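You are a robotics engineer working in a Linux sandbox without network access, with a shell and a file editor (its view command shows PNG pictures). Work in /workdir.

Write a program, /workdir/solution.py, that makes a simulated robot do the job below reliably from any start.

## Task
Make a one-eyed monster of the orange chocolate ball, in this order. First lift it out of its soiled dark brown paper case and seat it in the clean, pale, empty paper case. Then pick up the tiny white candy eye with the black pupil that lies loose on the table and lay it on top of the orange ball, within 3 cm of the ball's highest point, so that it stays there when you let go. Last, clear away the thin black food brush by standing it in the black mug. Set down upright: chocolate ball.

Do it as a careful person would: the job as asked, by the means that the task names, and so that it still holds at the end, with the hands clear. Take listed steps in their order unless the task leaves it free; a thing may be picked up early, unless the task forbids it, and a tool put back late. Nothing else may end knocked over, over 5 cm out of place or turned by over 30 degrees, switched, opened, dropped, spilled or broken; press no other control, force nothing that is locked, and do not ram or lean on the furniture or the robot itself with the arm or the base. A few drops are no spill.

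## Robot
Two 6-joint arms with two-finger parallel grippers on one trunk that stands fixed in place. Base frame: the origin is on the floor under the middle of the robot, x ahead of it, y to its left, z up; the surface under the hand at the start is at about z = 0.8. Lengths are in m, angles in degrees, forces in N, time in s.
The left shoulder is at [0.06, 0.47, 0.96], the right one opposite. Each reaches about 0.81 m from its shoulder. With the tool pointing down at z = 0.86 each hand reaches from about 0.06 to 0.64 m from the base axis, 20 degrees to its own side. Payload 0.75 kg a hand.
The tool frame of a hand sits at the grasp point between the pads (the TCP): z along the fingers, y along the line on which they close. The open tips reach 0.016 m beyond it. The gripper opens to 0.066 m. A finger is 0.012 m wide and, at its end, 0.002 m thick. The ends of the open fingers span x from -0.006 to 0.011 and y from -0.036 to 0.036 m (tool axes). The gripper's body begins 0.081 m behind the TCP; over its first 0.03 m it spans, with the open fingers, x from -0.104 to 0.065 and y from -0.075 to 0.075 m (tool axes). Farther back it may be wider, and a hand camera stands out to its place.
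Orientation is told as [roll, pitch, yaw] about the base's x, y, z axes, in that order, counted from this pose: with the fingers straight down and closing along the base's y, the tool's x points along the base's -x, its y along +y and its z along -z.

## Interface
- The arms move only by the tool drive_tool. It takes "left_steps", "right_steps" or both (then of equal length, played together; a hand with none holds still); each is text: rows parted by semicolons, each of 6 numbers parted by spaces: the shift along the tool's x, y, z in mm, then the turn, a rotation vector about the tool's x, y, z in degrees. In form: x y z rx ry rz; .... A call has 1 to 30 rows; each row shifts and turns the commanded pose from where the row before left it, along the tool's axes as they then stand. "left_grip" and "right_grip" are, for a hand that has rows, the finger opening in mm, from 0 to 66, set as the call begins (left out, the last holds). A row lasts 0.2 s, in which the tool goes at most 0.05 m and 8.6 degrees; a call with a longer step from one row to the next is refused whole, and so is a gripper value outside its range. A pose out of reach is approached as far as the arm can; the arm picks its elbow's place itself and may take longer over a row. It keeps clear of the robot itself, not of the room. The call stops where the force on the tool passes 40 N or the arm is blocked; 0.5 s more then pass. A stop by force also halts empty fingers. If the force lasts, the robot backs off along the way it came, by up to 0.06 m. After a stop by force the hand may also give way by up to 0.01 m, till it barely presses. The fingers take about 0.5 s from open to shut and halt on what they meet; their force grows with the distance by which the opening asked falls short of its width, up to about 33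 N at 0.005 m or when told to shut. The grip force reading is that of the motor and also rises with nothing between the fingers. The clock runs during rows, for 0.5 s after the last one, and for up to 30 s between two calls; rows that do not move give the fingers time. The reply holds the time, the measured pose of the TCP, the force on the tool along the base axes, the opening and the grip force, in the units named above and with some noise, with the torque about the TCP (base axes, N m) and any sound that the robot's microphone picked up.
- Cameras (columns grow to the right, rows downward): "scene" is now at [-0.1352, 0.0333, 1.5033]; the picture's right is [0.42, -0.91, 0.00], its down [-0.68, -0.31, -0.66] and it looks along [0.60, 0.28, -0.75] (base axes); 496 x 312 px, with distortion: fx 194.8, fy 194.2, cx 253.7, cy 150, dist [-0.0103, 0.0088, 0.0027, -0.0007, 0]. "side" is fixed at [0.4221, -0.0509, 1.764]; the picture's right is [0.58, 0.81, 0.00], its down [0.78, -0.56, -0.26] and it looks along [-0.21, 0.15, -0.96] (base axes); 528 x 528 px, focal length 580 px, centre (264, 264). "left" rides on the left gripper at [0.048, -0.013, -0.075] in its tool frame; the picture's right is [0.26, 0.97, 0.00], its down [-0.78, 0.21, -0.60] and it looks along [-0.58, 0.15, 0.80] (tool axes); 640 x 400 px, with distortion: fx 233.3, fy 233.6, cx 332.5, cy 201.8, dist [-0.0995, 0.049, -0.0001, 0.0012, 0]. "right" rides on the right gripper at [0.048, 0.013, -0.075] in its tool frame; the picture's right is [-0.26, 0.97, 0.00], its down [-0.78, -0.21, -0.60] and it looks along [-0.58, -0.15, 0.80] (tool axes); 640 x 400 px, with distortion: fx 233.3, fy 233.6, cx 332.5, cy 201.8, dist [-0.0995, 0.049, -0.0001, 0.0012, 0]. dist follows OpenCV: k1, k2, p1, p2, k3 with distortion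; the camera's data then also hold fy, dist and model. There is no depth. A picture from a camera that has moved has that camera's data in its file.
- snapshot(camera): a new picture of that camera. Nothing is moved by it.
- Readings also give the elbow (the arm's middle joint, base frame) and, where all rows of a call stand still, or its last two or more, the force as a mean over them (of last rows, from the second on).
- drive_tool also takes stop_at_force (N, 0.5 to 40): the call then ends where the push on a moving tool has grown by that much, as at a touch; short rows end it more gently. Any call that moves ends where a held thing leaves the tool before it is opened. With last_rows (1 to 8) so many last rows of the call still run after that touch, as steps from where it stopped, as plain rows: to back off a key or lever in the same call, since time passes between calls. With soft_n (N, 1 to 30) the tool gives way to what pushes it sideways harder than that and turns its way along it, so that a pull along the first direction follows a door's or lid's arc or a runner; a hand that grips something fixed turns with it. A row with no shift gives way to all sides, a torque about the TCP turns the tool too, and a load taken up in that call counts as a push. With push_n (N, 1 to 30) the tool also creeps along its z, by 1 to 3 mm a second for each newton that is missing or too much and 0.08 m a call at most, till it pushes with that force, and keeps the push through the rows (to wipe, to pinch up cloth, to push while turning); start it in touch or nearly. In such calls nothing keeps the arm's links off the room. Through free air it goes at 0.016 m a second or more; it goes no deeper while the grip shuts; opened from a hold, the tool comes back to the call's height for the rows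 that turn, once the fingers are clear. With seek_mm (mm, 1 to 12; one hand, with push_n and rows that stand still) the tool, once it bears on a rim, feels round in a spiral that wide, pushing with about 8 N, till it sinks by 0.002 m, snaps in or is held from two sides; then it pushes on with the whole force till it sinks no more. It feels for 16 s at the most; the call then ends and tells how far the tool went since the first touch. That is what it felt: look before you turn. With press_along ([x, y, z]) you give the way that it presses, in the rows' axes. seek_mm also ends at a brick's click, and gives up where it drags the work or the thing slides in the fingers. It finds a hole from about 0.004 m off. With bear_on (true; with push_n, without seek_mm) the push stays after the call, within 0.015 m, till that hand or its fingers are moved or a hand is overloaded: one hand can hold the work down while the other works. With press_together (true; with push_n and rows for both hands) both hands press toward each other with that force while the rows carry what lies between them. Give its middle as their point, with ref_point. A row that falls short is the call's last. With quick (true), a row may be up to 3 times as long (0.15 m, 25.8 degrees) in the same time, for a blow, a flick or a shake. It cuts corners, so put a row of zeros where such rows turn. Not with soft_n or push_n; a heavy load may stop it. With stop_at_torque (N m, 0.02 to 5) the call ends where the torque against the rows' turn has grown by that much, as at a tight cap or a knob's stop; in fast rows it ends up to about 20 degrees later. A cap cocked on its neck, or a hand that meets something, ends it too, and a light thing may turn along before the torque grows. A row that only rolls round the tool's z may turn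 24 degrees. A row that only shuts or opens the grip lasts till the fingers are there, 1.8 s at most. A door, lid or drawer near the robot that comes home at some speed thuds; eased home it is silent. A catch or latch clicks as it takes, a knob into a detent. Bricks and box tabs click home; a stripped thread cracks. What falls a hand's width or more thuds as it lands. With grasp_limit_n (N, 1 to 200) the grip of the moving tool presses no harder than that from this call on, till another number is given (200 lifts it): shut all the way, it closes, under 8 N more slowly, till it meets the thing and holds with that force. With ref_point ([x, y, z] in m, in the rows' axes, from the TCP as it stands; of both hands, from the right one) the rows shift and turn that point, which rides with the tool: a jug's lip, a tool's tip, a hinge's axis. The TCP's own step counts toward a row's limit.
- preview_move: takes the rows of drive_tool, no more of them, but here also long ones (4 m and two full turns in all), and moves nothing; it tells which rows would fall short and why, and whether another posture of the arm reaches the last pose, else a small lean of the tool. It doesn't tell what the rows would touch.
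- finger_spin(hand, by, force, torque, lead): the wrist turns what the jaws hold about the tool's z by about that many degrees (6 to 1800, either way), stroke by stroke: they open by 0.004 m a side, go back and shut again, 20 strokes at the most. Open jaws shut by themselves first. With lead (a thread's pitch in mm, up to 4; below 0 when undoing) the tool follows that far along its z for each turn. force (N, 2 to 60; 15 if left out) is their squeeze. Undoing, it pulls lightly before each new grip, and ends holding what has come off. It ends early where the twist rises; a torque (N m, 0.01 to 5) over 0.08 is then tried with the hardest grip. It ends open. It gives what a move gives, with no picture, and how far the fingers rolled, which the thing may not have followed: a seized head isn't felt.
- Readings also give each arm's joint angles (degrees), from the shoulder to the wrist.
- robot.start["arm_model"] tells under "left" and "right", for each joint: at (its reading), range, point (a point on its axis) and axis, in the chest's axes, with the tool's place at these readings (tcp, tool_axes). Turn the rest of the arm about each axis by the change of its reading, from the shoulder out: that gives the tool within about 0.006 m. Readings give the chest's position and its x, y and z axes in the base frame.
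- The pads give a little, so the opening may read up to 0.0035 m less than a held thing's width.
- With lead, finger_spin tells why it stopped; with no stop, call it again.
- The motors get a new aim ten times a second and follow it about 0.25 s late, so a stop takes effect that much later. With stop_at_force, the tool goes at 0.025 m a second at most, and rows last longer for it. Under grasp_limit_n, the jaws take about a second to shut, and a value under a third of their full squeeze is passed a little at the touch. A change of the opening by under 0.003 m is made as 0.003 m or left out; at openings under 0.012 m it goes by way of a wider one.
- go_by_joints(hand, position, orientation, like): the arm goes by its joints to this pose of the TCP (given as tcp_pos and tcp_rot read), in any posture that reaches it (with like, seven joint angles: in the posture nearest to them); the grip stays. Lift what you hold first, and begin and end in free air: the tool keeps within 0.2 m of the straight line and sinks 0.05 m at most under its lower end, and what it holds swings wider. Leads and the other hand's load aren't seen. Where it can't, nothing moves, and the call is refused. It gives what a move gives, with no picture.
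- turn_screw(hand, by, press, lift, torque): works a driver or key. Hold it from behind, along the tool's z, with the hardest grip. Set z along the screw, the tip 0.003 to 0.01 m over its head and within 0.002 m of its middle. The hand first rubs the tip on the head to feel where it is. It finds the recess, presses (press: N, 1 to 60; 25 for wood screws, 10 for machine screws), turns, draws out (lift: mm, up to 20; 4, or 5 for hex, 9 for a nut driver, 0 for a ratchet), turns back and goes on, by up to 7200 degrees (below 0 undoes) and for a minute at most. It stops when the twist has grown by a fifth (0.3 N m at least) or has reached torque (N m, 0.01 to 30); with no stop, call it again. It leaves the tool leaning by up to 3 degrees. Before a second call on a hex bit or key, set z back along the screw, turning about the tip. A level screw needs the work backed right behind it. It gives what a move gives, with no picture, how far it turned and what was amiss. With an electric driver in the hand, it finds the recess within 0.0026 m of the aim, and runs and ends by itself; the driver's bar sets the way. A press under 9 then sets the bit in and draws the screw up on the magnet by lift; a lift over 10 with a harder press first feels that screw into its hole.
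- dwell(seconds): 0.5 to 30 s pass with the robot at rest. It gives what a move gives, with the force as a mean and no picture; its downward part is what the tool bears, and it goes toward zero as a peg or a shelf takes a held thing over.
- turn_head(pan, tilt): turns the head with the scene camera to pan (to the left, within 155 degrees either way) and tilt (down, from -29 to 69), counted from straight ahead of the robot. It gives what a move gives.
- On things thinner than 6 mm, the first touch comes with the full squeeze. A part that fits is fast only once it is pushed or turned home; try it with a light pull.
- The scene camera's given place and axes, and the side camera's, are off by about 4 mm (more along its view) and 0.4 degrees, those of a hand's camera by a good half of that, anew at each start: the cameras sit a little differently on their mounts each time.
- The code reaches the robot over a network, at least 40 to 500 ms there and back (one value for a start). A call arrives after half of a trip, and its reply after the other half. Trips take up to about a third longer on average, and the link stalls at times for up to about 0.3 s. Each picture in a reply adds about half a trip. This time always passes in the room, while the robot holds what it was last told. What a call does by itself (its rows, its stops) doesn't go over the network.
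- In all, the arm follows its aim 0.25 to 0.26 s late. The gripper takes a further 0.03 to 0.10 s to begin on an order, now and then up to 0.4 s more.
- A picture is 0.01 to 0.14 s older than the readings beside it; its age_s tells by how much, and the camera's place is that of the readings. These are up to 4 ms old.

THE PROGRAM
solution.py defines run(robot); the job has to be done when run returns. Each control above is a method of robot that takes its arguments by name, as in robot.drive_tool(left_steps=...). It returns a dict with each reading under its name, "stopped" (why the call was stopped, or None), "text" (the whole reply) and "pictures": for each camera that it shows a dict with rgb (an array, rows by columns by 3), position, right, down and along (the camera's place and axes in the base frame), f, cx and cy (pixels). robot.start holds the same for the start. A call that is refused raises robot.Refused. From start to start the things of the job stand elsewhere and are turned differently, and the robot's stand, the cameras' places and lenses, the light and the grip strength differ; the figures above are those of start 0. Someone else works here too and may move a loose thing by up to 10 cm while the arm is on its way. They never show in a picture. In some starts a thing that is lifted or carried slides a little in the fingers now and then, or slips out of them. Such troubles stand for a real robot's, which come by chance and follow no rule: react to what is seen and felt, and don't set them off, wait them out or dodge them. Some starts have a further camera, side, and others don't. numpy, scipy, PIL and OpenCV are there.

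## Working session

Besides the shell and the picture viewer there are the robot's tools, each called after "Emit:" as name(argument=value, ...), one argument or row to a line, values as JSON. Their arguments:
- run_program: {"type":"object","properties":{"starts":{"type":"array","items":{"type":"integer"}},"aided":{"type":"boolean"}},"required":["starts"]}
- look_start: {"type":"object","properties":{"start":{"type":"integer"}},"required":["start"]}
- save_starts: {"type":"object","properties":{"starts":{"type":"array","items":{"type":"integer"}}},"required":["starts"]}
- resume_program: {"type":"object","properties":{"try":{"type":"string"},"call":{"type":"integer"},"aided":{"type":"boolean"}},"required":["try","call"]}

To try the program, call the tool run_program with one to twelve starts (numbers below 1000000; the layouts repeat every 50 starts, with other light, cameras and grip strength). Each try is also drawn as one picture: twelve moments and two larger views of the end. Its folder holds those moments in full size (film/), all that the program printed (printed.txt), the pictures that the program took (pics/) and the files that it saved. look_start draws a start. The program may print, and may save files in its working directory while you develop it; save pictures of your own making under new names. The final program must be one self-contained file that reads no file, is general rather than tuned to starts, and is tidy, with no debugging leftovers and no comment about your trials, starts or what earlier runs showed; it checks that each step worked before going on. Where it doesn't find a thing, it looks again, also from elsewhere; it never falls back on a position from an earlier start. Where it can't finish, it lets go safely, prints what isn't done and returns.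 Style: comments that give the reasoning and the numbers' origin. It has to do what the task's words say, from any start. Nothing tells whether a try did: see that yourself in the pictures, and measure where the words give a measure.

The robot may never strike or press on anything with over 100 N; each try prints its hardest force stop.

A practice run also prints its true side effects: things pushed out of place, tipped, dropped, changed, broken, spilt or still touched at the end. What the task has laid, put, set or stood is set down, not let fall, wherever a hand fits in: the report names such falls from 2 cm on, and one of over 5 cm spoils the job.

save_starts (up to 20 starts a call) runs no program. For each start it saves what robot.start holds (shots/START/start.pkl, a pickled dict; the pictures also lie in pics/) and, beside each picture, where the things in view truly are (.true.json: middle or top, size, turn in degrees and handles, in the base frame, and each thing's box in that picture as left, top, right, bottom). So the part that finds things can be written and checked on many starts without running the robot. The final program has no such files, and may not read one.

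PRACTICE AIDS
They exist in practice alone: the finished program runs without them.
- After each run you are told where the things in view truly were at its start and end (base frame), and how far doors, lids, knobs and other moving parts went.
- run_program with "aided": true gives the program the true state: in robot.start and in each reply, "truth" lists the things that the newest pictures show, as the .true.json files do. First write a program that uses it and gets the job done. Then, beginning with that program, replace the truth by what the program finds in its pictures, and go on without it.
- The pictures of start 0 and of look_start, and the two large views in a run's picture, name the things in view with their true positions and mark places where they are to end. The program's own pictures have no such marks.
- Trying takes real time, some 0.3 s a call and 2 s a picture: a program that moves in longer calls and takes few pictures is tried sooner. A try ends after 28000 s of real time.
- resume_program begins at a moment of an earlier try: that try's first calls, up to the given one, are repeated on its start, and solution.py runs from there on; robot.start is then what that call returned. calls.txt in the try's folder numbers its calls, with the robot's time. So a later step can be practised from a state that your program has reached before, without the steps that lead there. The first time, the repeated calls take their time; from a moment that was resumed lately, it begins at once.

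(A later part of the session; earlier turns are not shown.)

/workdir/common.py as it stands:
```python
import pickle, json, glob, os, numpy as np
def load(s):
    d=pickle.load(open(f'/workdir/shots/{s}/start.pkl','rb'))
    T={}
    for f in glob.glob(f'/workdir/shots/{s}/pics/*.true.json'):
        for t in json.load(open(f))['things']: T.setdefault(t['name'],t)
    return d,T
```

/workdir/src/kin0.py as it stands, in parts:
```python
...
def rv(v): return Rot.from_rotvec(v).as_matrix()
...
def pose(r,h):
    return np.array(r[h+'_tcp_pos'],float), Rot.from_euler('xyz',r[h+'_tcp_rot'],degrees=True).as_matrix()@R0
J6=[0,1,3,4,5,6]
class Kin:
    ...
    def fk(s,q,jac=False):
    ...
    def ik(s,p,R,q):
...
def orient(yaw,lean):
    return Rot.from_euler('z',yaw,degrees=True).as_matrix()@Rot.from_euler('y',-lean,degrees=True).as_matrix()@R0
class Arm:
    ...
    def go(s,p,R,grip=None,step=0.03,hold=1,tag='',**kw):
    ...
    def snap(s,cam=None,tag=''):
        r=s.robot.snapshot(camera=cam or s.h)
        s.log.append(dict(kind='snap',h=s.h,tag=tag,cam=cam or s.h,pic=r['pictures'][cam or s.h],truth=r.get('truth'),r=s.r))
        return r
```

```bash
cd /workdir; ls runs/004_start0; cat > mont.py <<'E'
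import sys,cv2,numpy as np
def mont(ims,out,cols=3,labels=None,size=None):
    ims=[cv2.imread(i) if isinstance(i,str) else np.ascontiguousarray(i[...,::-1]) for i in ims]
    if size: ims=[cv2.resize(i,size,interpolation=cv2.INTER_AREA if size[0]<i.shape[1] else cv2.INTER_CUBIC) for i in ims]
    H=max(i.shape[0] for i in ims);W=max(i.shape[1] for i in ims)
    rows=(len(ims)+cols-1)//cols
    M=np.zeros((rows*H,cols*W,3),np.uint8)
    for k,i in enumerate(ims):
        y,x=(k//cols)*H,(k%cols)*W
        M[y:y+i.shape[0],x:x+i.shape[1]]=i
        if labels: cv2.putText(M,str(labels[k]),(x+3,y+14),0,0.45,(255,255,255),1)
    cv2.imwrite(out,M)
E
python3 -c "
import pickle
from mont import *
L=pickle.load(open('runs/004_start0/log.pkl','rb'))
S=[l for l in L if l['kind']=='snap']
for s in S: print(s['tag'],s['r']['t'],[t['centre'] for t in s['truth'] if t['name']=='candy eye'],s['r'][s['h']+'_tcp_pos'],s['r'][s['h']+'_tcp_rot'],s['r'][s['h']+'_opening'])
k=[1,2,5,8,9,11,12,14,15,17,18,20]
mont([S[i]['pic']['rgb'] for i in k],'pics/a.png',3,[S[i]['tag'] for i in k])
"
```

```text
calls.txt
film
film.png
log.pkl
pics
printed.txt
solution.py
chocolate bomb0.15 5.2 [[0.28, 0.016, 0.802]] [0.3765, -0.1429, 0.9532] [0.4, -28.6, 44.8] 0.0661
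chocolate bomb0.1 6.7 [[0.28, 0.016, 0.802]] [0.3912, -0.1288, 0.92] [0.4, -29.9, 44.7] 0.0661
chocolate bomb0.065 8.2 [[0.28, 0.016, 0.802]] [0.4042, -0.1142, 0.8903] [0.4, -30.0, 44.7] 0.0661
chocolate bomb0.15 10.0 [[0.28, 0.016, 0.802]] [0.3797, -0.1394, 0.954] [0.3, -29.1, 44.8] 0.0661
paper case0.15 12.5 [[0.28, 0.016, 0.802]] [0.3725, 0.0409, 0.9394] [-0.3, -35.3, 55.2] 0.0661
paper case0.07 14.2 [[0.28, 0.016, 0.802]] [0.3977, 0.0805, 0.8752] [0.0, -35.0, 55.1] 0.0661
paper case0.15 15.9 [[0.28, 0.016, 0.802]] [0.3722, 0.0461, 0.9186] [-0.1, -33.7, 55.0] 0.0661
candy eye0.15 17.9 [[0.28, 0.016, 0.802]] [0.2701, -0.0071, 0.9329] [-0.6, -8.0, 60.0] 0.0661
candy eye0.08 19.9 [[0.28, 0.016, 0.802]] [0.274, 0.0066, 0.8906] [-0.2, -10.8, 60.2] 0.0661
candy eye0.045 21.4 [[0.285, -0.047, 0.802]] [0.2766, 0.0106, 0.8551] [-0.2, -10.8, 60.2] 0.0661
g40 23.3 [[0.286, -0.06, 0.802]] [0.2766, 0.0103, 0.8534] [-0.2, -10.8, 60.2] 0.04
g20 25.3 [[0.286, -0.06, 0.802]] [0.2765, 0.0099, 0.8528] [-0.2, -10.7, 60.2] 0.02
g0 27.3 [[0.286, -0.06, 0.802]] [0.2765, 0.0096, 0.8523] [-0.2, -10.6, 60.1] 0.0
candy eye0.15 31.1 [[0.286, -0.06, 0.802]] [0.267, -0.0093, 0.9294] [-0.5, -8.1, 60.2] 0.0661
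mug0.2 122.5 [[0.286, -0.06, 0.802]] [0.3423, 0.292, 1.043] [0.0, -9.9, -34.7] 0.0661
mug0.2 124.7 [[0.286, -0.06, 0.802]] [0.2694, 0.339, 0.9975] [-0.2, -40.0, -34.8] 0.0661
food brush0.15 128.1 [[0.286, -0.06, 0.802]] [0.2869, 0.039, 0.9518] [0.6, -0.1, -59.6] 0.0661
food brush0.08 129.8 [[0.286, -0.06, 0.802]] [0.2876, 0.0372, 0.8903] [0.5, -0.5, -59.9] 0.0661
fingers 135.9 [[0.286, -0.06, 0.802]] [0.2965, -0.1231, 0.9724] [0.1, -60.4, 89.8] 0.0661
fingers 135.9 [[0.286, -0.06, 0.802]] [0.2965, -0.1231, 0.9724] [0.1, -60.4, 89.8] 0.0661
fingers 135.9 [[0.286, -0.06, 0.802]] [0.2965, -0.1231, 0.9724] [0.1, -60.4, 89.8] 0.0661
```

View /workdir/pics/a.png

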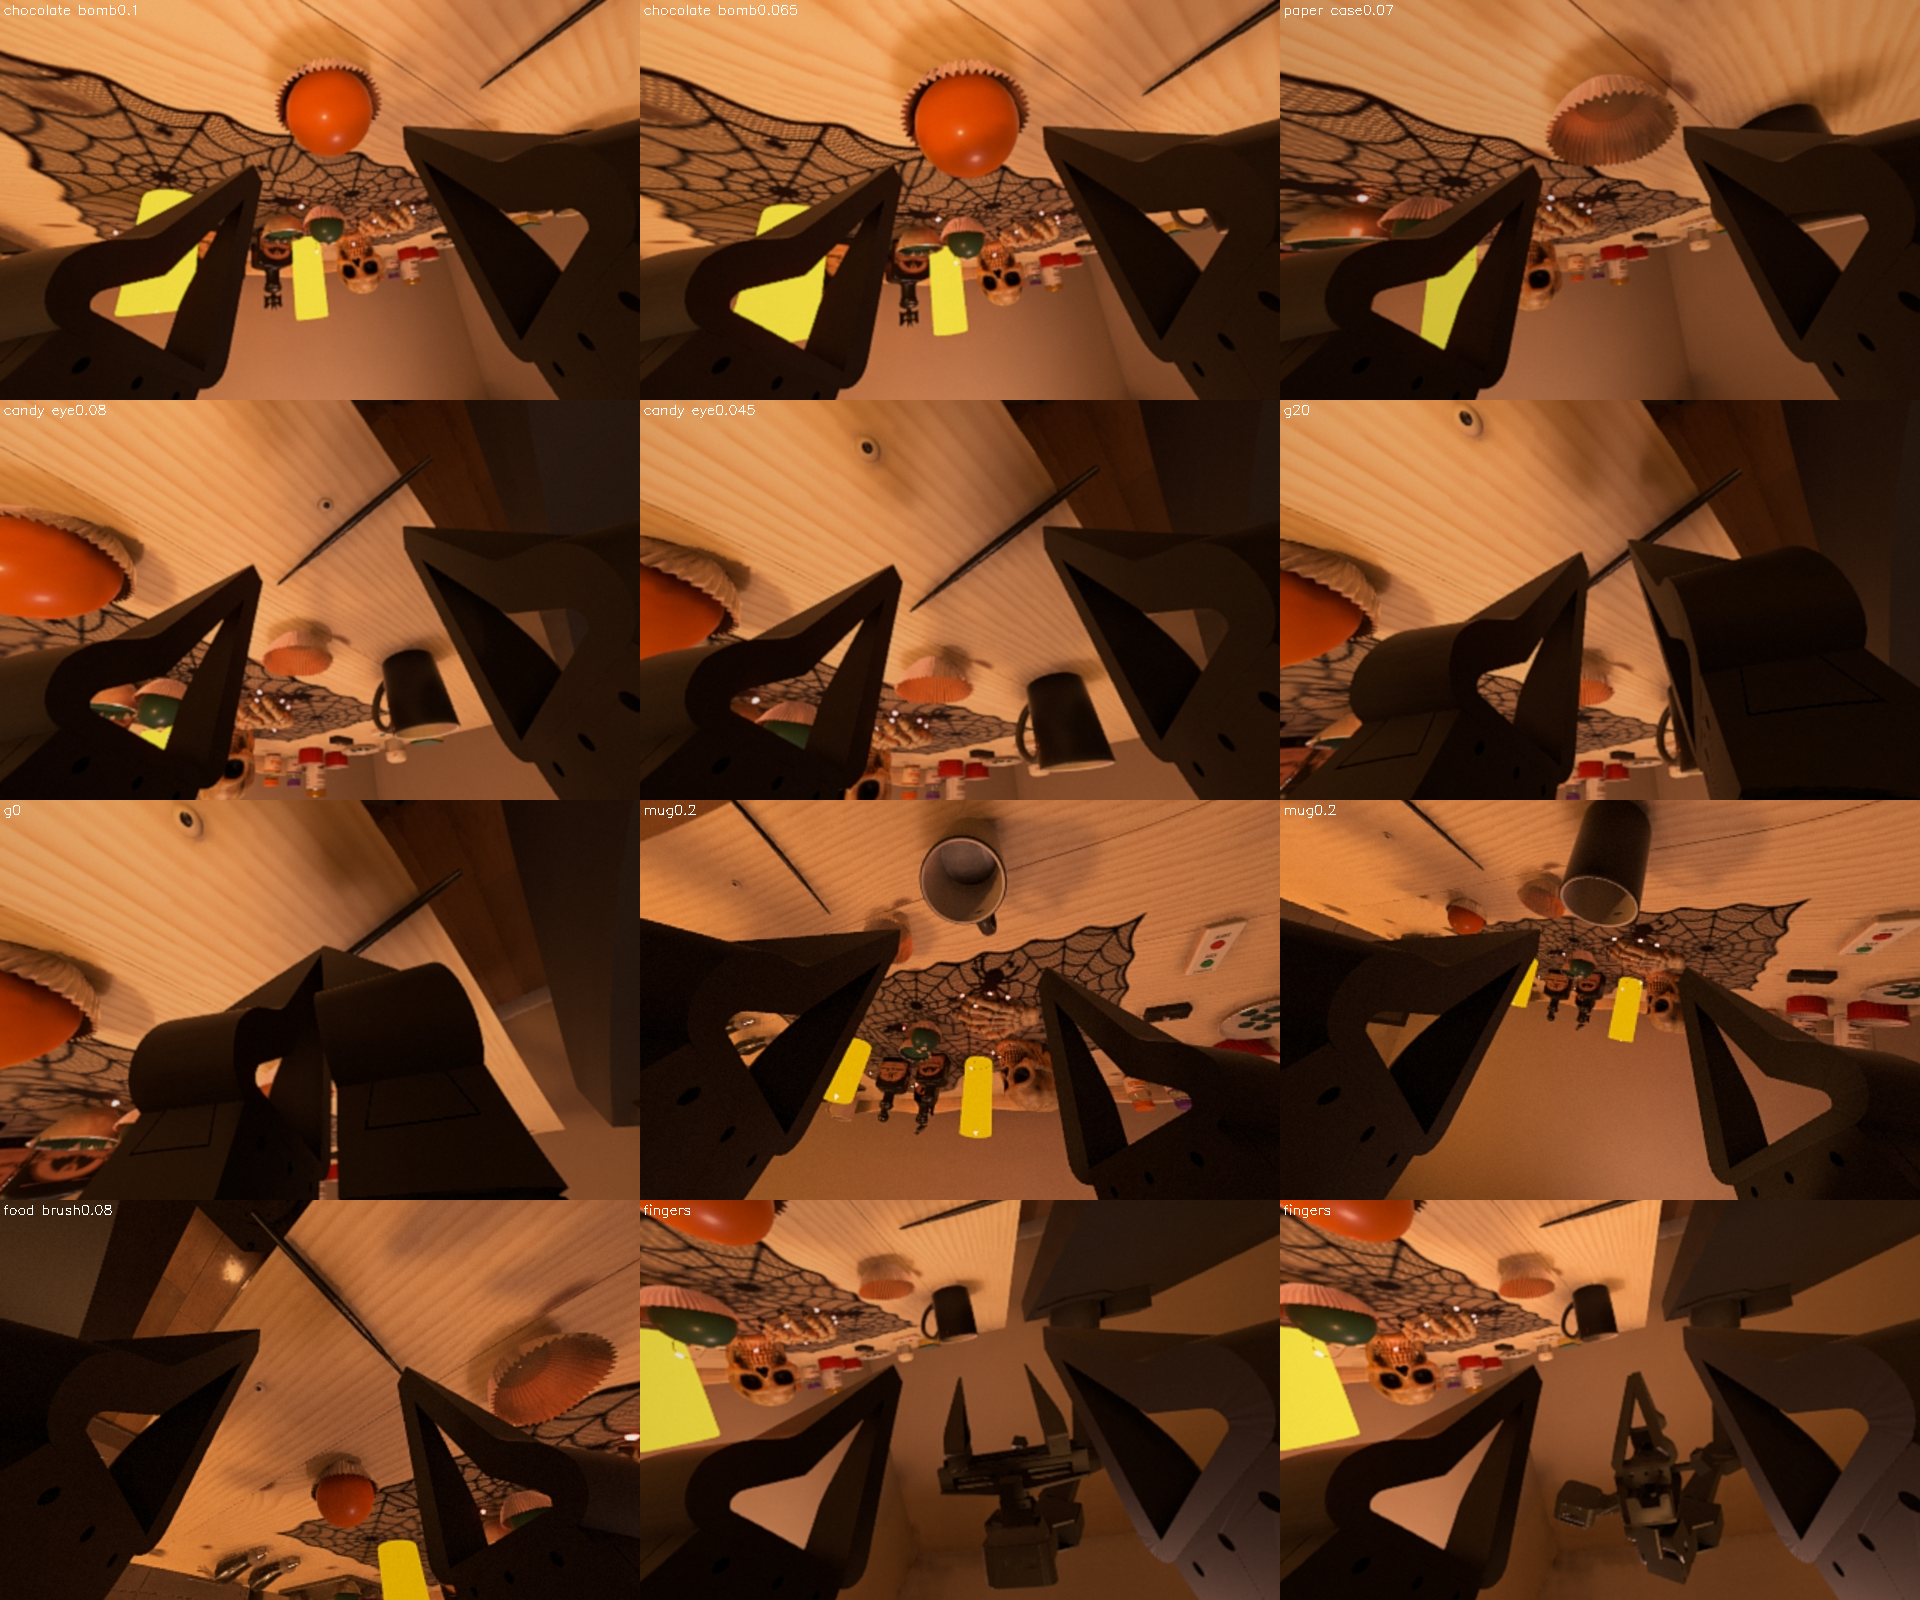

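```bash
cd /workdir; python3 -c "
import pickle,sys
sys.path.insert(0,'src')
from kin0 import *
from mont import *
np.set_printoptions(precision=2,suppress=True,linewidth=200)
L=pickle.load(open('runs/004_start0/log.pkl','rb'))
st=pickle.load(open('shots/0/start.pkl','rb'))
K={h:Kin(st,h) for h in ['left','right']}
E=[];Tq=[]
for l in L:
    if l['kind']!='go': continue
    h=l['h'];r=l['r']
    qm=np.radians(np.array(r[h+'_joint angles'])[J6])
    p,R=pose(r,h); pf,Rf,J=K[h].fk(qm,True)
    qi,_=K[h].ik(p,R,qm)
    tau=J.T@np.r_[r[h+'_contact_force'],r[h+'_wrist_torque']]
    if l['tag'].startswith('fr'):
        j=int(l['tag'][2]); print('%d:%.2f/%.2f/%.2f'%(j,np.degrees(l['qc'][j]),np.degrees(qm[j]),tau[j]),end=' ')
    else: print(l['tag'][:5],np.degrees(l['qc']-qm),tau,(p-pf)*1000)
    E.append(l['qc']-qm);Tq.append(tau)
E=np.array(E);Tq=np.array(Tq)
print()
for j in range(6): 
    c=np.polyfit(Tq[:,j],np.degrees(E[:,j]),1); print(j,c,np.std(np.degrees(E[:,j])-np.polyval(c,Tq[:,j])))
S=[l for l in L if l['kind']=='snap']
ims=[]
for i in [9,10,11,12]:
    im=S[i]['pic']['rgb'][100:220,220:460].astype(np.float32)/255
    ims.append((im**0.5*255).astype(np.uint8))
mont(ims,'pics/a.png',2,size=(960,480))
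"
```

```text
 [ 0.46 -0.25 -0.21 -0.39  0.4   0.32] [ 0.17 -0.43 -3.99  0.16 -2.39  0.05] [-0.28  0.01  0.34]
choco [ 0.12 -1.22  0.16 -0.74 -0.19  0.58] [ 0.5   0.62 -4.51  0.11 -2.56 -0.01] [-0.16 -0.42 -0.7 ]
choco [ 0.14  0.77 -1.03 -0.74  0.11  0.46] [-0.33  0.21  4.1  -0.    2.52  0.04] [0.07 0.04 0.26]
choco [-0.1   0.57 -0.57 -0.62 -0.05  0.23] [-0.02  0.47  4.2   0.08  2.49  0.06] [ 0.49 -0.46 -0.33]
choco [ 0.02 -1.82  0.86 -0.44  0.11  0.18] [ 0.2   0.99 -4.16 -0.   -2.97 -0.04] [ 0.04 -0.29 -0.13]
paper [ 0.27  0.77 -0.91  0.13  0.45  0.26] [-0.89  0.55  4.88  0.    2.88  0.05] [-0.5   0.07 -0.11]
paper [ 0.07  0.53 -0.22 -0.11 -0.32  0.19] [ 0.77  0.72  5.05  0.17  3.51 -0.04] [-0.25 -0.3   0.06]
paper [-0.03 -2.13  0.49  0.03  0.35 -0.04] [ 0.    1.22 -4.78  0.03 -3.72  0.08] [-0.21 -0.32  0.02]
candy [ 0.15 -2.32  0.73  0.42 -0.5   0.06] [-0.01  4.12  2.15 -0.04 -0.36  0.01] [ 0.27 -0.22 -0.12]
candy [-0.11  0.61  0.79  0.35 -0.61 -0.09] [ 0.33 -2.87 -1.7   0.06  0.09 -0.02] [-0.35  0.    0.2 ]
candy [-0.08  0.87  0.13  0.31 -0.3  -0.06] [-0.17 -3.89 -2.93 -0.08 -0.49 -0.01] [-0.18  0.15  0.28]
 [-0.08  0.77 -0.07  0.31  0.   -0.06] [ 0.4  -2.49 -2.43 -0.   -0.63 -0.03] [-0.05  0.1   0.38]
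 [-0.08  0.77 -0.07  0.31  0.   -0.06] [ 0.17 -2.31 -0.91  0.    0.39  0.  ] [-0.15 -0.3  -0.22]
 [-0.08  0.77 -0.17  0.31  0.   -0.06] [ 0.2  -2.   -1.03 -0.02  0.04 -0.02] [ 0.08 -0.09 -0.18]
 [-0.08  0.67 -0.17  0.31  0.   -0.06] [-0.05 -1.22 -0.24 -0.11  0.3  -0.03] [ 0.05 -0.12  0.14]
candy [-0.05 -1.72 -0.97  0.32  0.7  -0.04] [ 0.51  4.42  2.41  0.11 -0.28 -0.02] [ 0.55 -0.02 -0.04]
0:66.95/66.60/-0.11 0:67.55/67.50/-0.12 0:68.15/67.90/-0.58 0:68.75/68.60/-0.26 0:68.15/68.20/0.51 0:67.55/67.60/0.56 0:66.95/67.00/0.32 0:66.35/66.40/0.56 0:65.75/65.80/0.85 0:65.15/65.30/0.52 0:64.55/64.70/-0.05 0:63.95/64.10/-0.30 0:64.55/64.40/-0.19 0:65.15/65.20/-0.31 0:65.75/65.60/-0.10 0:66.35/66.40/-0.43 1:25.28/26.00/-0.53 1:25.88/26.00/-0.91 1:26.48/26.00/0.68 1:27.08/26.30/-0.51 1:26.48/26.40/1.85 1:25.88/26.40/0.74 1:25.28/26.40/3.37 1:24.68/26.30/2.01 1:24.08/26.10/3.15 1:23.48/25.20/1.34 1:22.88/24.80/2.82 1:22.28/23.90/0.30 1:22.88/23.90/-0.41 1:23.48/23.90/-0.44 1:24.08/23.80/-0.61 1:24.68/24.00/0.21 2:77.73/77.40/-2.40 2:78.33/78.30/-0.40 2:78.93/78.80/-1.72 2:79.53/79.50/-1.47 2:78.93/79.50/2.70 2:78.33/78.90/3.25 2:77.73/78.40/5.88 2:77.13/77.80/4.10 2:76.53/77.30/3.04 2:75.93/76.60/3.80 2:75.33/76.00/3.65 2:74.73/75.30/0.17 2:75.33/75.40/-2.91 2:75.93/75.80/-2.31 2:76.53/76.50/-0.33 2:77.13/76.90/-2.00 3:-0.58/-1.10/-0.05 3:0.02/-0.40/-0.11 3:0.62/0.30/-0.04 3:1.22/0.90/-0.12 3:0.62/0.40/-0.21 3:0.02/-0.10/-0.15 3:-0.58/-0.80/0.02 3:-1.18/-1.40/-0.17 3:-1.78/-2.00/-0.00 3:-2.38/-2.60/0.12 3:-2.98/-3.10/0.01 3:-3.58/-3.70/0.02 3:-2.98/-3.50/-0.30 3:-2.38/-3.00/-0.37 3:-1.78/-1.90/0.07 3:-1.18/-1.60/-0.03 4:68.90/68.70/1.86 4:69.50/68.80/-0.40 4:70.10/69.70/0.46 4:70.70/70.60/2.59 4:70.10/70.10/-0.12 4:69.50/70.00/2.45 4:68.90/69.10/0.51 4:68.30/68.70/3.08 4:67.70/67.90/0.52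 4:67.10/66.70/-1.49 4:66.50/66.60/2.87 4:65.90/66.00/1.08 4:66.50/65.90/-0.02 4:67.10/66.50/0.32 4:67.70/66.80/-1.51 4:68.30/67.30/-1.58 5:7.26/6.90/-0.04 5:7.86/7.50/-0.09 5:8.46/8.30/0.02 5:9.06/8.90/-0.01 5:8.46/8.90/-0.02 5:7.86/8.10/0.08 5:7.26/7.60/0.04 5:6.66/7.10/0.06 5:6.06/6.40/0.08 5:5.46/5.70/0.03 5:4.86/5.60/0.06 5:4.26/4.80/0.08 5:4.86/4.70/-0.03 5:5.46/4.90/-0.05 5:6.06/5.70/0.00 5:6.66/6.40/-0.01  [ 0.33 -0.37 -0.52 -0.57  0.72  0.49] [ 0.25 -0.11 -4.11  0.21 -2.89  0.06] [-0.16 -0.32  0.26]
mug [ 0.77  0.89 -1.07 -0.08  0.04  0.46] [0.16 1.01 4.62 0.02 2.91 0.02] [-0.04 -0.37  0.02]
mug [ 0.45 -0.6  -0.27 -0.81  0.84  0.91] [-0.21 -0.76 -4.11  0.04 -1.73 -0.  ] [-0.08 -0.25 -0.18]
food  [-0.22  0.28 -0.61  0.61  0.38 -0.76] [-0.21  2.02  5.92 -0.07  3.58  0.04] [ 0.27 -0.22 -0.39]
food  [-0.22  0.62  0.37  0.61 -0.44 -0.56] [ 0.02 -2.83 -2.66 -0.04 -0.51 -0.  ] [-0.08  0.2   0.19]
 [-0.3  -0.93 -0.88  0.48  0.26 -0.55] [0.2  3.37 3.49 0.01 1.09 0.04] [-0.41 -0.52 -0.08]
 [ 0.09  1.09 -1.02 -0.52 -0.19  0.31] [ 1.49 -0.82  2.87 -0.98  1.17 -0.06] [ 0.27 -0.25 -0.44]
 [-0.21 -0.82  0.    0.42 -0.23  0.14] [-0.03  0.22 -0.42 -0.11 -0.44 -0.06] [ 0.18 -0.07 -0.13]
 [-0.12 -0.83  0.01  0.34 -0.26 -0.06] [ 0.08  0.68 -0.13 -0.05 -0.42 -0.01] [ 0.22 -0.09  0.17]

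0 [-0.02 -0.04] 0.13960491315539722
1 [-0.37 -0.03] 0.6504835237844683
2 [-0.06 -0.19] 0.3065179560098391
3 [-0.2   0.17] 0.2543123219677648
4 [-0.02  0.11] 0.28314432518029903
5 [-1.24 -0.05] 0.24521321693728254
```

View /workdir/pics/a.png

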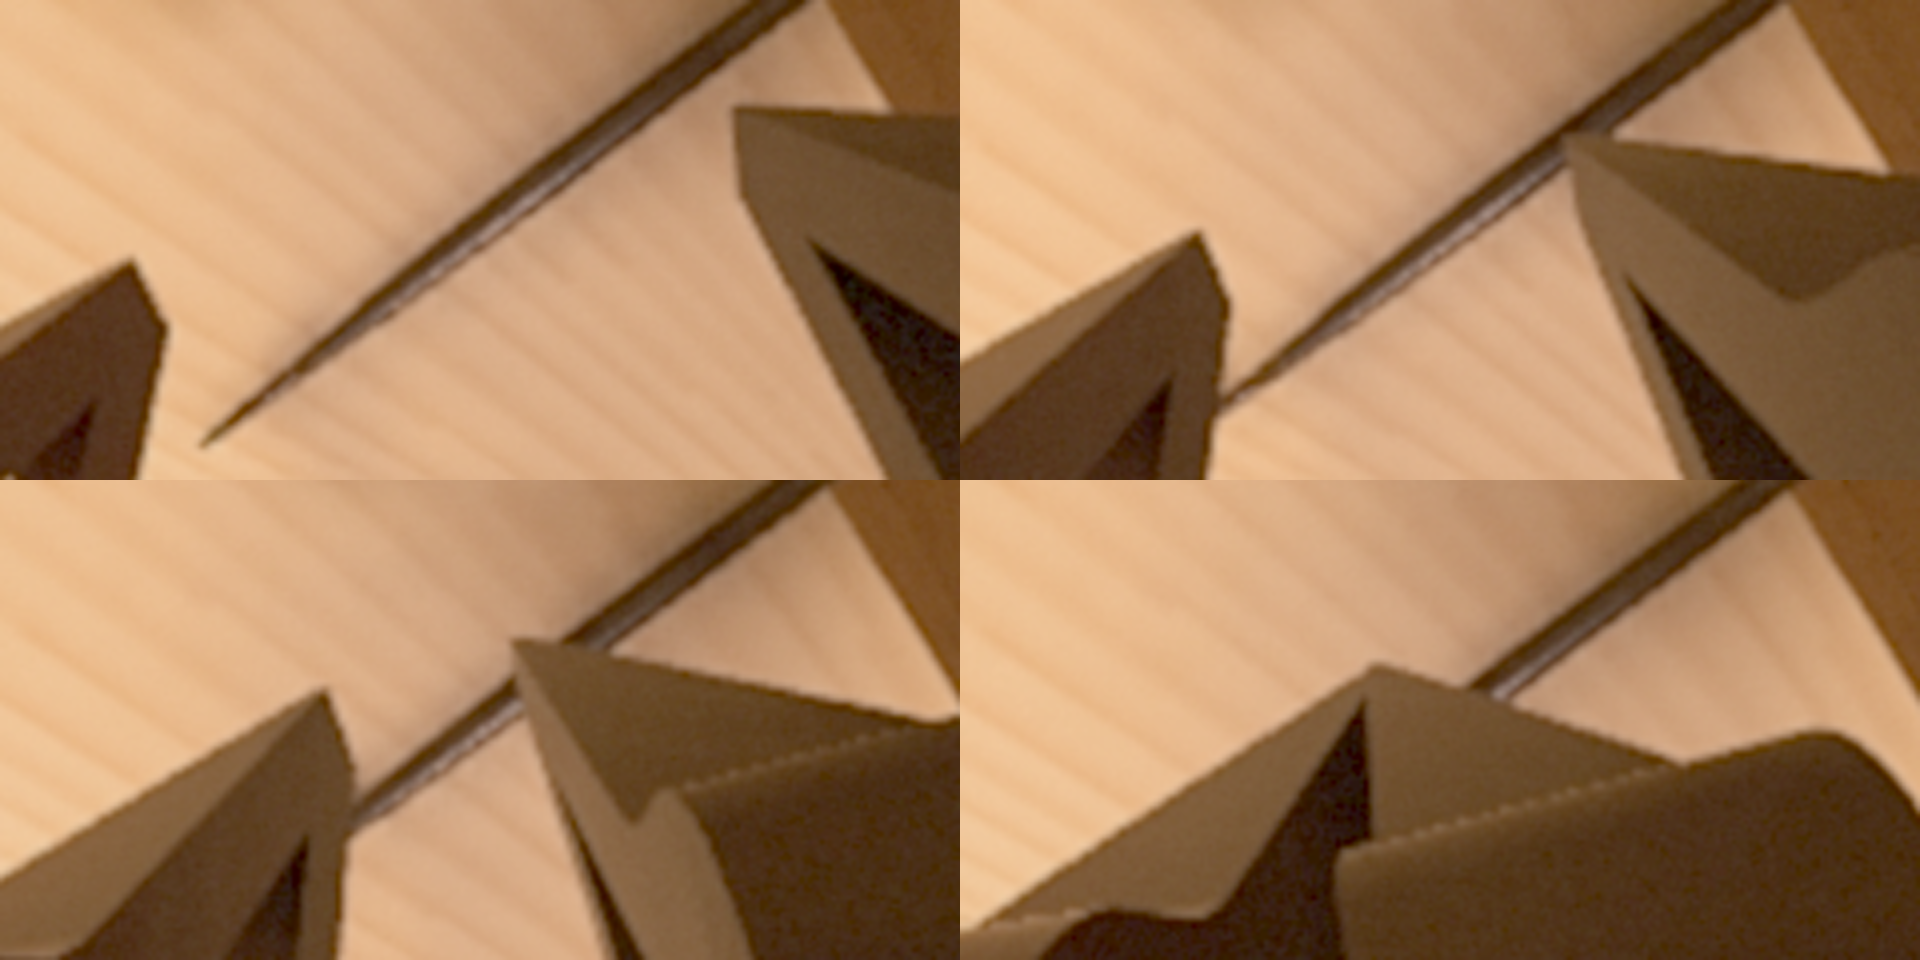

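```bash
cd /workdir; cat > fing.py <<'E'
import pickle,sys
sys.path.insert(0,'src')
from kin0 import *
from common import load
from scipy.optimize import least_squares
from scipy.ndimage import map_coordinates
np.set_printoptions(precision=2,suppress=True,linewidth=200)
def camtool(pic,r,h):
    p,R=pose(r,h)
    Rc=np.array([pic['right'],pic['down'],pic['along']]).T
    return R.T@(pic['position']-p),R.T@Rc
items=[]
M={'left':[],'right':[]}
for s in range(40):
    d,T=load(s)
    for h in ['left','right']:
        pic=d['pictures'][h]; t,Rc=camtool(pic,d,h); M[h].append(np.r_[t*1000,Rc.ravel()])
        items.append((h,(s,h),pic['rgb'],d[h+'_opening']*1000))
CAM={}
for h in M:
    m=np.mean(M[h],0); print(h,np.round(m,4).tolist(),np.std(M[h],0).max(),np.std(M[h],0)[3:].max())
    CAM[h]=(m[:3],Rot.from_matrix(m[3:].reshape(3,3)).as_matrix())
L=pickle.load(open('runs/004_start0/log.pkl','rb'))
S=[l for l in L if l['kind']=='snap']
for i in [9,10,11]: items.append(('right',(0,'right'),S[i]['pic']['rgb'],S[i]['r']['right_opening']*1000))
K=np.array([[233.3,0,332.5],[0,233.6,201.8],[0,0,1]]);D=np.array([-0.0995,0.049,-0.0001,0.0012,0])
def proj(P,h,x):
    t,Rc=CAM[h]; Rc=rv(np.radians(x[3:]))@Rc
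    Q=(P-t-x[:3])@Rc
    return cv2.projectPoints(Q,np.zeros(3),np.zeros(3),K,D)[0][:,0]
def ray(uv,h):
    n=cv2.undistortPoints(np.array([[uv]],float),K,D)[0,0]; return CAM[h][1]@np.r_[n,1]
if __name__=='__main__':
  for uv,y in [((253,165),-33),((261.7,181.7),-33),((403.2,126.7),33),((405,148.7),33),((253,220),-33),((442,220),33)]:
    d=ray(uv,'right');t=CAM['right'][0]; print(t+d*(y-t[1])/d[1])
  for uv1,uv2,dy in [((253,165),(301.2,152.2),23.05),((261.7,181.7),(308.5,171.5),23.05),((403.2,126.7),(348,139.7),-23.05)]:
    d1=ray(uv1,'right');d2=ray(uv2,'right')
    a=np.linalg.lstsq(np.c_[d1,-d2],-np.array([0,dy,0]),rcond=None)[0]; print(CAM['right'][0]+a[0]*d1)
E
python3 fing.py
```

```text
left [47.773, -12.6912, -75.9491, 0.256, -0.7757, -0.5769, 0.9667, 0.2054, 0.1529, -0.0001, -0.5968, 0.8024] 0.35422488642923466 0.0010162035000495485
right [47.8423, 12.8281, -74.6668, -0.256, -0.7757, -0.5769, 0.9667, -0.2055, -0.1527, -0.0001, -0.5967, 0.8024] 0.8534722632838452 0.0010015871028629679
[ 11.07 -33.    15.93]
[  2.06 -33.    16.1 ]
[ 9.66 33.   20.08]
[-0.71 33.   20.66]
[ -2.28 -33.    -5.79]
[ -4.46  33.   -22.78]
[ 10.18 -34.12  18.14]
[  1.19 -33.87  17.82]
[10.29 32.67 18.54]
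```

```bash
cd /workdir; cat > fing2.py <<'E'
from fing import *
for h in M: print(np.round(np.array(M[h])[:14,:3],1).tolist())
# model: near corner (xn,zn), far corner (xf,zf), slope of far edge, outer edge slopes (x,y) and offset
def edges(m,op,side):
    xn,zn,xf,zf,sb,cx,cy,oy,y0=m
    y=side*(op/2+y0)
    A=(np.array([xn,y,zn]),np.array([xf,y,zf]))
    B=(np.array([xf,y,zf]),np.array([xf-sb*30,y,zf-30]))
    C=(np.array([xn,y+side*oy,zn]),np.array([xn+cx*20,y+side*(oy+cy*20),zn-20]))
    return [A,B,C]
def pts(m,op):
    out=[]
    for side in (-1,1):
        for (a,b),ts in zip(edges(m,op,side),[np.linspace(.25,.75,4),np.linspace(.1,.9,10),np.linspace(.15,.9,10)]):
            for t in ts: out.append((a+(b-a)*t,a+(b-a)*(t+0.01),[a[0]-5 if 0 else 5,side*(op/2+3),0]))
    return np.array(out)
def measure(img,h,x,m,op,W):
    P=pts(m,op); u=proj(P[:,0],h,x); u2=proj(P[:,1],h,x); 
    cin=proj(np.array([[7,np.sign(p[1])*(op/2+0.5),6] for p in P[:,0]]),h,x)
    t=u2-u; n=np.c_[-t[:,1],t[:,0]]; n/=np.linalg.norm(n,axis=1)[:,None]
    n*=np.sign(((u-cin)*n).sum(1))[:,None]
    s=np.arange(-W-3,W+3.01,0.25)
    g=img[...,0].astype(float)
    pr=map_coordinates(g,[u[:,1,None]+n[:,1,None]*s,u[:,0,None]+n[:,0,None]*s],order=1)
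    o=[];ok=[]
    for p in pr:
        d=p[16:]-p[:-16]; d=d*(p[:-16]<75); k=np.argmax(d)+8
        lo=p[max(0,k-12):k-7].mean();hi=p[k+8:k+13].mean()
        seg=np.clip((p[k-8:k+9]-lo)/(hi-lo+1e-6),0,1)
        o.append(s[k]+2.125-seg.sum()*0.25); ok.append(hi-lo>90)
    return u+n*np.array(o)[:,None],n,np.array(ok)
m=np.array([10.3,17.5,1,17.5,0.17,0.2,0.3,0,0])
keys=sorted(set(i[1] for i in items)); X={k:np.zeros(6) for k in keys}
sig=np.array([2,2,2,.2,.2,.2])
for it,W in enumerate([14,8,5,3,3,3]):
    obs=[measure(im,h,X[k],m,op,W) for h,k,im,op in items]
    def res1(x,k,m):
        r=[x/sig*0.3]
        for (h,kk,im,op),(u,n,ok) in zip(items,obs):
            if kk==k: r.append((((proj(pts(m,op)[:,0],h,x)-u)*n).sum(1))[ok])
        return np.concatenate(r)
    for k in keys: X[k]=least_squares(res1,X[k],args=(k,m),loss='soft_l1',f_scale=0.3).x
    if it>=1:
        # Schur step for the model
        Hs=np.zeros((9,9));gs=np.zeros(9)
        for k in keys:
            f=lambda v:res1(v[:6],k,v[6:]); v=np.r_[X[k],m]; r=f(v)
            J=np.array([(f(v+1e-4*e)-r)/1e-4 for e in np.eye(15)]).T
            w=1/(1+(r/0.4)**2); w[:6]=1
            H=J.T@(J*w[:,None]);g=J.T@(r*w)
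            Hi=np.linalg.inv(H[:6,:6]); Hs+=H[6:,6:]-H[6:,:6]@Hi@H[:6,6:]; gs+=g[6:]-H[6:,:6]@Hi@g[:6]
        Hs+=np.diag([0,0,0,0,0,1,1,.1,0])
        m=m-np.linalg.solve(Hs,gs)
        for k in keys: X[k]=least_squares(res1,X[k],args=(k,m),loss='soft_l1',f_scale=0.3).x
    print(it,np.round(m,3).tolist(),np.median(np.abs(np.concatenate([res1(X[k],k,m)[6:] for k in keys]))))
for h in M:
    a=np.array([X[k] for k in keys if k[1]==h]); print(h,a.mean(0),a.std(0))
print(X[(0,'right')])
E
python3 fing2.py
```

```text
left [47.773, -12.6912, -75.9491, 0.256, -0.7757, -0.5769, 0.9667, 0.2054, 0.1529, -0.0001, -0.5968, 0.8024] 0.35422488642923466 0.0010162035000495485
right [47.8423, 12.8281, -74.6668, -0.256, -0.7757, -0.5769, 0.9667, -0.2055, -0.1527, -0.0001, -0.5967, 0.8024] 0.8534722632838452 0.0010015871028629679
[[47.5, -12.9, -75.7], [48.2, -12.8, -76.0], [48.0, -12.4, -75.7], [47.3, -12.2, -76.2], [47.5, -12.2, -75.9], [47.2, -12.4, -75.8], [47.7, -12.2, -75.9], [47.1, -12.8, -76.2], [47.7, -13.3, -75.7], [48.0, -12.2, -75.8], [47.7, -12.0, -76.0], [47.5, -12.7, -76.0], [47.5, -12.8, -75.9], [48.0, -12.9, -75.9]]
[[48.6, 12.3, -74.5], [47.8, 14.2, -74.5], [46.6, 12.7, -74.6], [46.6, 11.8, -74.4], [46.4, 12.5, -74.7], [47.9, 11.9, -74.7], [46.4, 12.0, -74.7], [48.5, 11.6, -74.7], [48.8, 13.1, -74.9], [46.7, 12.8, -74.7], [46.6, 12.0, -75.0], [48.5, 11.7, -74.5], [48.5, 13.1, -74.9], [48.4, 13.3, -74.7]]
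0 [10.3, 17.5, 1.0, 17.5, 0.17, 0.2, 0.3, 0.0, 0.0] 0.3777229600750853
1 [8.804, 17.904, -1.574, 18.036, 0.168, 0.232, 0.311, -0.883, 0.497] 0.16820498123118133
2 [9.081, 17.991, -1.847, 18.079, 0.173, 0.235, 0.316, -2.17, 0.613] 0.13026111952201172
3 [9.058, 18.181, -1.979, 18.272, 0.177, 0.234, 0.322, -2.414, 0.711] 0.12604981716932395
4 [8.94, 18.425, -2.109, 18.521, 0.18, 0.233, 0.33, -2.42, 0.809] 0.12484952146229461
5 [8.821, 18.656, -2.227, 18.747, 0.182, 0.232, 0.331, -2.354, 0.896] 0.12483935211626257
left [ 0.4   1.57  0.    0.63  0.07 -0.06] [1.77 1.58 2.43 0.38 0.13 0.28]
right [-0.4  -1.29 -0.18 -0.87 -0.02  0.04] [1.59 1.25 2.46 0.3  0.13 0.16]
[-2.19 -0.76 -2.64 -1.08  0.36 -0.04]
```

```bash
cd /workdir; cat > src/exp2.py <<'E'
def run(robot):
    log=[]
    T={t['name']:t for t in robot.start['truth']}
    A=Arm(robot,'right',log); L=Arm(robot,'left',log)
    sh={'left':np.array([.06,.47]),'right':np.array([.06,-.47])}
    def yaw(A,c): d=np.array(c[:2])-sh[A.h]; return np.degrees(np.arctan2(d[1],d[0]))
    def at(A,name,h,lean,dz=0,dy=0,off=0):
        c=np.array(T[name]['centre'])+[0,0,dz]; R=orient(yaw(A,c)+dy,lean)
        A.go(c-R[:,2]*h+R[:,1]*off,R,tag=name); r=A.snap(tag=name+str(h))
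        T.update({t['name']:t for t in r['truth']})
    L.go([0.25,0.45,1.08],orient(0,0)); A.go([0.25,-0.45,1.08],orient(0,0))
    robot.turn_head(pan=8,tilt=52); A.snap('scene',tag='scene')
    for B,s in [(A,-1),(L,1)]:
        B.go([0.33,s*0.42,0.93],orient(0,-10))
        for g in [66,50,35,20,8]:
            B.go(B.pc,B.Rc,grip=g,hold=3); B.snap(tag='g%d'%g)
        B.go([0.33,s*0.42,1.05],orient(0,0),grip=66)
    A.go([0.33,-0.08,1.02],orient(20,0)); A.snap(tag='survey')
    at(A,'chocolate bomb',0.15,25)
    at(A,'chocolate bomb',0.10,25)
    at(A,'chocolate bomb',0.10,25,off=0.04)
    at(A,'chocolate bomb',0.07,25)
    at(A,'chocolate bomb',0.18,25)
    at(A,'paper case',0.15,35)
    at(A,'paper case',0.10,35)
    A.go([0.25,-0.45,1.08],orient(0,0))
    L.go([0.33,0.14,1.02],orient(-20,0)); L.snap(tag='survey')
    at(L,'paper case',0.17,15)
    at(L,'paper case',0.10,15)
    at(L,'candy eye',0.17,15)
    at(L,'candy eye',0.10,15)
    at(L,'candy eye',0.2,15)
    at(L,'food brush',0.15,0)
    at(L,'food brush',0.2,0)
    at(L,'mug',0.22,20)
    at(L,'mug',0.22,50)
    pickle.dump(log,open('log.pkl','wb'))
E
cat src/kin0.py src/exp2.py > solution.py
```

```text
(no output)
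```

Emit:
run_program(
  starts=[1,3,8,26],
  aided=true,
)

```text
start 1: the program ran to its end; ended at 99 s after 65 calls; force stops 0; side effects: none; picture: runs/005_start1/film.png
truly, at the start (base frame, m): chocolate bomb middle [0.48, -0.09, 0.833], turned -90.0 degrees; paper case middle [0.458, 0.07, 0.814], turned -174.0 degrees; candy eye middle [0.445, -0.008, 0.802], turned -169.0 degrees; food brush middle [0.322, 0.027, 0.803], turned -125.0 degrees; mug middle [0.464, 0.215, 0.847], turned 43.0 degrees; soiled paper case middle [0.48, -0.09, 0.814], turned -90.0 degrees
truly, at the end (base frame, m): chocolate bomb middle [0.48, -0.09, 0.833], turned -90.0 degrees; paper case middle [0.458, 0.07, 0.814], turned -174.0 degrees; candy eye middle [0.445, -0.008, 0.802], turned -169.0 degrees; food brush middle [0.322, 0.027, 0.803], turned -125.0 degrees; mug middle [0.464, 0.215, 0.847], turned 43.0 degrees; left table drawer middle [0.521, 0.37, 0.683], slid to 0.0 (shut 0.0, open 0.36); round-tip piping bag middle [0.569, -0.488, 0.82]; round piping nozzle middle [0.572, -0.394, 0.814], turned -4.0 degrees; skeleton hand ornament middle [0.698, 0.217, 0.821], turned -90.0 degrees; remote off button middle [0.616, 0.57, 0.815], slid to -0.0 (shut 0.0, open 0.002); candle remote middle [0.63, 0.57, 0.807], turned -90.0 degrees
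truly, parts that move: right table drawer slides from 0 (shut) to 360 (open) mm: 0 at the start, 0 to 0 on the way, 0 at the end; left table drawer slides from 0 (shut) to 360 (open) mm: 0 at the start, 0 to 0 on the way, 0 at the end; remote off button slides from 0 (shut) to 2 (open) mm: -0 at the start, -0 to -0 on the way, -0 at the end

start 3: the program ran to its end; ended at 73 s after 65 calls; force stops 0; side effects: none; picture: runs/005_start3/film.png
truly, at the start (base frame, m): chocolate bomb middle [0.43, -0.09, 0.833], turned -90.0 degrees; paper case middle [0.397, 0.07, 0.814], turned 30.0 degrees; candy eye middle [0.249, -0.105, 0.802], turned -56.0 degrees; food brush middle [0.318, 0.017, 0.803], turned -85.0 degrees; mug middle [0.38, 0.238, 0.847], turned -156.0 degrees; soiled paper case middle [0.43, -0.09, 0.814], turned -90.0 degrees; skeleton hand ornament middle [0.648, 0.218, 0.821], turned -90.0 degrees; chocolate bomb with eyes middle [0.661, 0.053, 0.833], turned -90.0 degrees
truly, at the end (base frame, m): chocolate bomb middle [0.43, -0.09, 0.833], turned -90.0 degrees; paper case middle [0.397, 0.07, 0.814], turned 30.0 degrees; candy eye middle [0.249, -0.105, 0.802], turned -56.0 degrees; food brush middle [0.318, 0.017, 0.803], turned -85.0 degrees; mug middle [0.38, 0.238, 0.847], turned -156.0 degrees; round-tip piping bag middle [0.519, -0.488, 0.82]; round piping nozzle middle [0.522, -0.394, 0.814], turned -4.0 degrees; left table drawer middle [0.471, 0.37, 0.683], slid to 0.0 (shut 0.0, open 0.36); remote off button middle [0.566, 0.57, 0.815], slid to -0.0 (shut 0.0, open 0.002); grass-tip piping bag middle [0.602, -0.488, 0.821]; grass piping nozzle middle [0.601, -0.394, 0.814], turned -177.0 degrees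; candle remote middle [0.58, 0.57, 0.807], turned -90.0 degrees
truly, parts that move: right table drawer slides from 0 (shut) to 360 (open) mm: 0 at the start, 0 to 0 on the way, 0 at the end; left table drawer slides from 0 (shut) to 360 (open) mm: 0 at the start, 0 to 0 on the way, 0 at the end; remote off button slides from 0 (shut) to 2 (open) mm: -0 at the start, -0 to -0 on the way, -0 at the end; remote on button slides from 0 (shut) to 2 (open) mm: -0 at the start, -0 to -0 on the way, -0 at the end

start 8: the program ran to its end; ended at 78 s after 65 calls; force stops 0; side effects: none; picture: runs/005_start8/film.png
truly, at the start (base frame, m): chocolate bomb middle [0.43, -0.14, 0.833], turned -90.0 degrees; paper case middle [0.397, -0.017, 0.814], turned -96.0 degrees; candy eye middle [0.299, -0.144, 0.802], turned 12.0 degrees; food brush middle [0.287, -0.022, 0.803], turned -106.0 degrees; mug middle [0.403, 0.171, 0.847], turned -98.0 degrees; soiled paper case middle [0.43, -0.14, 0.814], turned -90.0 degrees; round piping nozzle middle [0.522, -0.444, 0.814], turned -4.0 degrees; short flameless candle middle [0.698, -0.238, 0.875], turned -50.0 degrees; right table drawer middle [0.471, -0.32, 0.683], slid to 0.0 (shut 0.0, open 0.36); grass piping nozzle middle [0.601, -0.444, 0.814], turned -177.0 degrees; round-tip piping bag middle [0.519, -0.538, 0.82]; right eye of the bomb middle [0.663, -0.007, 0.866], turned -116.0 degrees; left eye of the bomb middle [0.655, 0.01, 0.866], turned -79.0 degrees
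truly, at the end (base frame, m): chocolate bomb middle [0.43, -0.14, 0.833], turned -90.0 degrees; paper case middle [0.397, -0.017, 0.814], turned -96.0 degrees; candy eye middle [0.299, -0.144, 0.802], turned 12.0 degrees; food brush middle [0.287, -0.022, 0.803], turned -106.0 degrees; mug middle [0.403, 0.171, 0.847], turned -98.0 degrees; left table drawer middle [0.471, 0.32, 0.683], slid to 0.0 (shut 0.0, open 0.36); round piping nozzle middle [0.522, -0.444, 0.814], turned -4.0 degrees; round-tip piping bag middle [0.519, -0.538, 0.82]; remote off button middle [0.566, 0.52, 0.815], slid to -0.0 (shut 0.0, open 0.002); skeleton hand ornament middle [0.648, 0.168, 0.821], turned -90.0 degrees; candle remote middle [0.58, 0.52, 0.807], turned -90.0 degrees; remote on button middle [0.601, 0.52, 0.815], slid to -0.0 (shut 0.0, open 0.002); grass piping nozzle middle [0.601, -0.444, 0.814], turned -177.0 degrees; grass-tip piping bag middle [0.602, -0.538, 0.821]; soiled paper case middle [0.43, -0.14, 0.814], turned -90.0 degrees
truly, parts that move: right table drawer slides from 0 (shut) to 360 (open) mm: 0 at the start, 0 to 0 on the way, 0 at the end; remote on button slides from 0 (shut) to 2 (open) mm: -0 at the start, -0 to -0 on the way, -0 at the end; left table drawer slides from 0 (shut) to 360 (open) mm: 0 at the start, 0 to 0 on the way, 0 at the end; remote off button slides from 0 (shut) to 2 (open) mm: -0 at the start, -0 to -0 on the way, -0 at the end

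start 26: the program ran to its end; ended at 67 s after 65 calls; force stops 0; side effects: none; picture: runs/005_start26/film.png
truly, at the start (base frame, m): chocolate bomb middle [0.48, -0.04, 0.833], turned -90.0 degrees; paper case middle [0.448, 0.141, 0.814], turned -66.0 degrees; candy eye middle [0.495, 0.036, 0.802], turned -11.0 degrees; food brush middle [0.354, 0.094, 0.803], turned 85.0 degrees; mug middle [0.454, 0.277, 0.847], turned 108.0 degrees; soiled paper case middle [0.48, -0.04, 0.814], turned -90.0 degrees
truly, at the end (base frame, m): chocolate bomb middle [0.48, -0.04, 0.833], turned -90.0 degrees; paper case middle [0.448, 0.141, 0.814], turned -66.0 degrees; candy eye middle [0.495, 0.036, 0.802], turned -11.0 degrees; food brush middle [0.354, 0.094, 0.803], turned 85.0 degrees; mug middle [0.454, 0.277, 0.847], turned 108.0 degrees; left table drawer middle [0.521, 0.42, 0.683], slid to 0.0 (shut 0.0, open 0.36); round-tip piping bag middle [0.569, -0.438, 0.82]; round piping nozzle middle [0.572, -0.344, 0.814], turned -4.0 degrees; skeleton hand ornament middle [0.698, 0.267, 0.821], turned -90.0 degrees
truly, parts that move: right table drawer slides from 0 (shut) to 360 (open) mm: 0 at the start, 0 to 0 on the way, 0 at the end; left table drawer slides from 0 (shut) to 360 (open) mm: 0 at the start, 0 to 0 on the way, 0 at the end
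```

```bash
cd /workdir; python3 -c "
import pickle
from mont import *
ims=[];lab=[]
for s in [1,3,8,26]:
    L=pickle.load(open(f'runs/005_start{s}/log.pkl','rb'))
    S=[l for l in L if l['kind']=='snap']
    if s==1: print([(i,x['tag']) for i,x in enumerate(S)])
    for i in [15,18,21,23,25,27]:
        ims.append(S[i]['pic']['rgb'][0:220,190:470]); lab.append(f'{s} '+S[i]['tag'])
mont(ims,'pics/a.png',6,lab,size=(336,264))
ims=[]
for s in [1,8]:
    L=pickle.load(open(f'runs/005_start{s}/log.pkl','rb'))
    S=[l for l in L if l['kind']=='snap']
    ims+=[S[i]['pic']['rgb'] for i in [0,11,19]]
mont(ims,'pics/b.png',3,size=(640,400))
"
```

```text
[(0, 'scene'), (1, 'g66'), (2, 'g50'), (3, 'g35'), (4, 'g20'), (5, 'g8'), (6, 'g66'), (7, 'g50'), (8, 'g35'), (9, 'g20'), (10, 'g8'), (11, 'survey'), (12, 'chocolate bomb0.15'), (13, 'chocolate bomb0.1'), (14, 'chocolate bomb0.1'), (15, 'chocolate bomb0.07'), (16, 'chocolate bomb0.18'), (17, 'paper case0.15'), (18, 'paper case0.1'), (19, 'survey'), (20, 'paper case0.17'), (21, 'paper case0.1'), (22, 'candy eye0.17'), (23, 'candy eye0.1'), (24, 'candy eye0.2'), (25, 'food brush0.15'), (26, 'food brush0.2'), (27, 'mug0.22'), (28, 'mug0.22')]
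```

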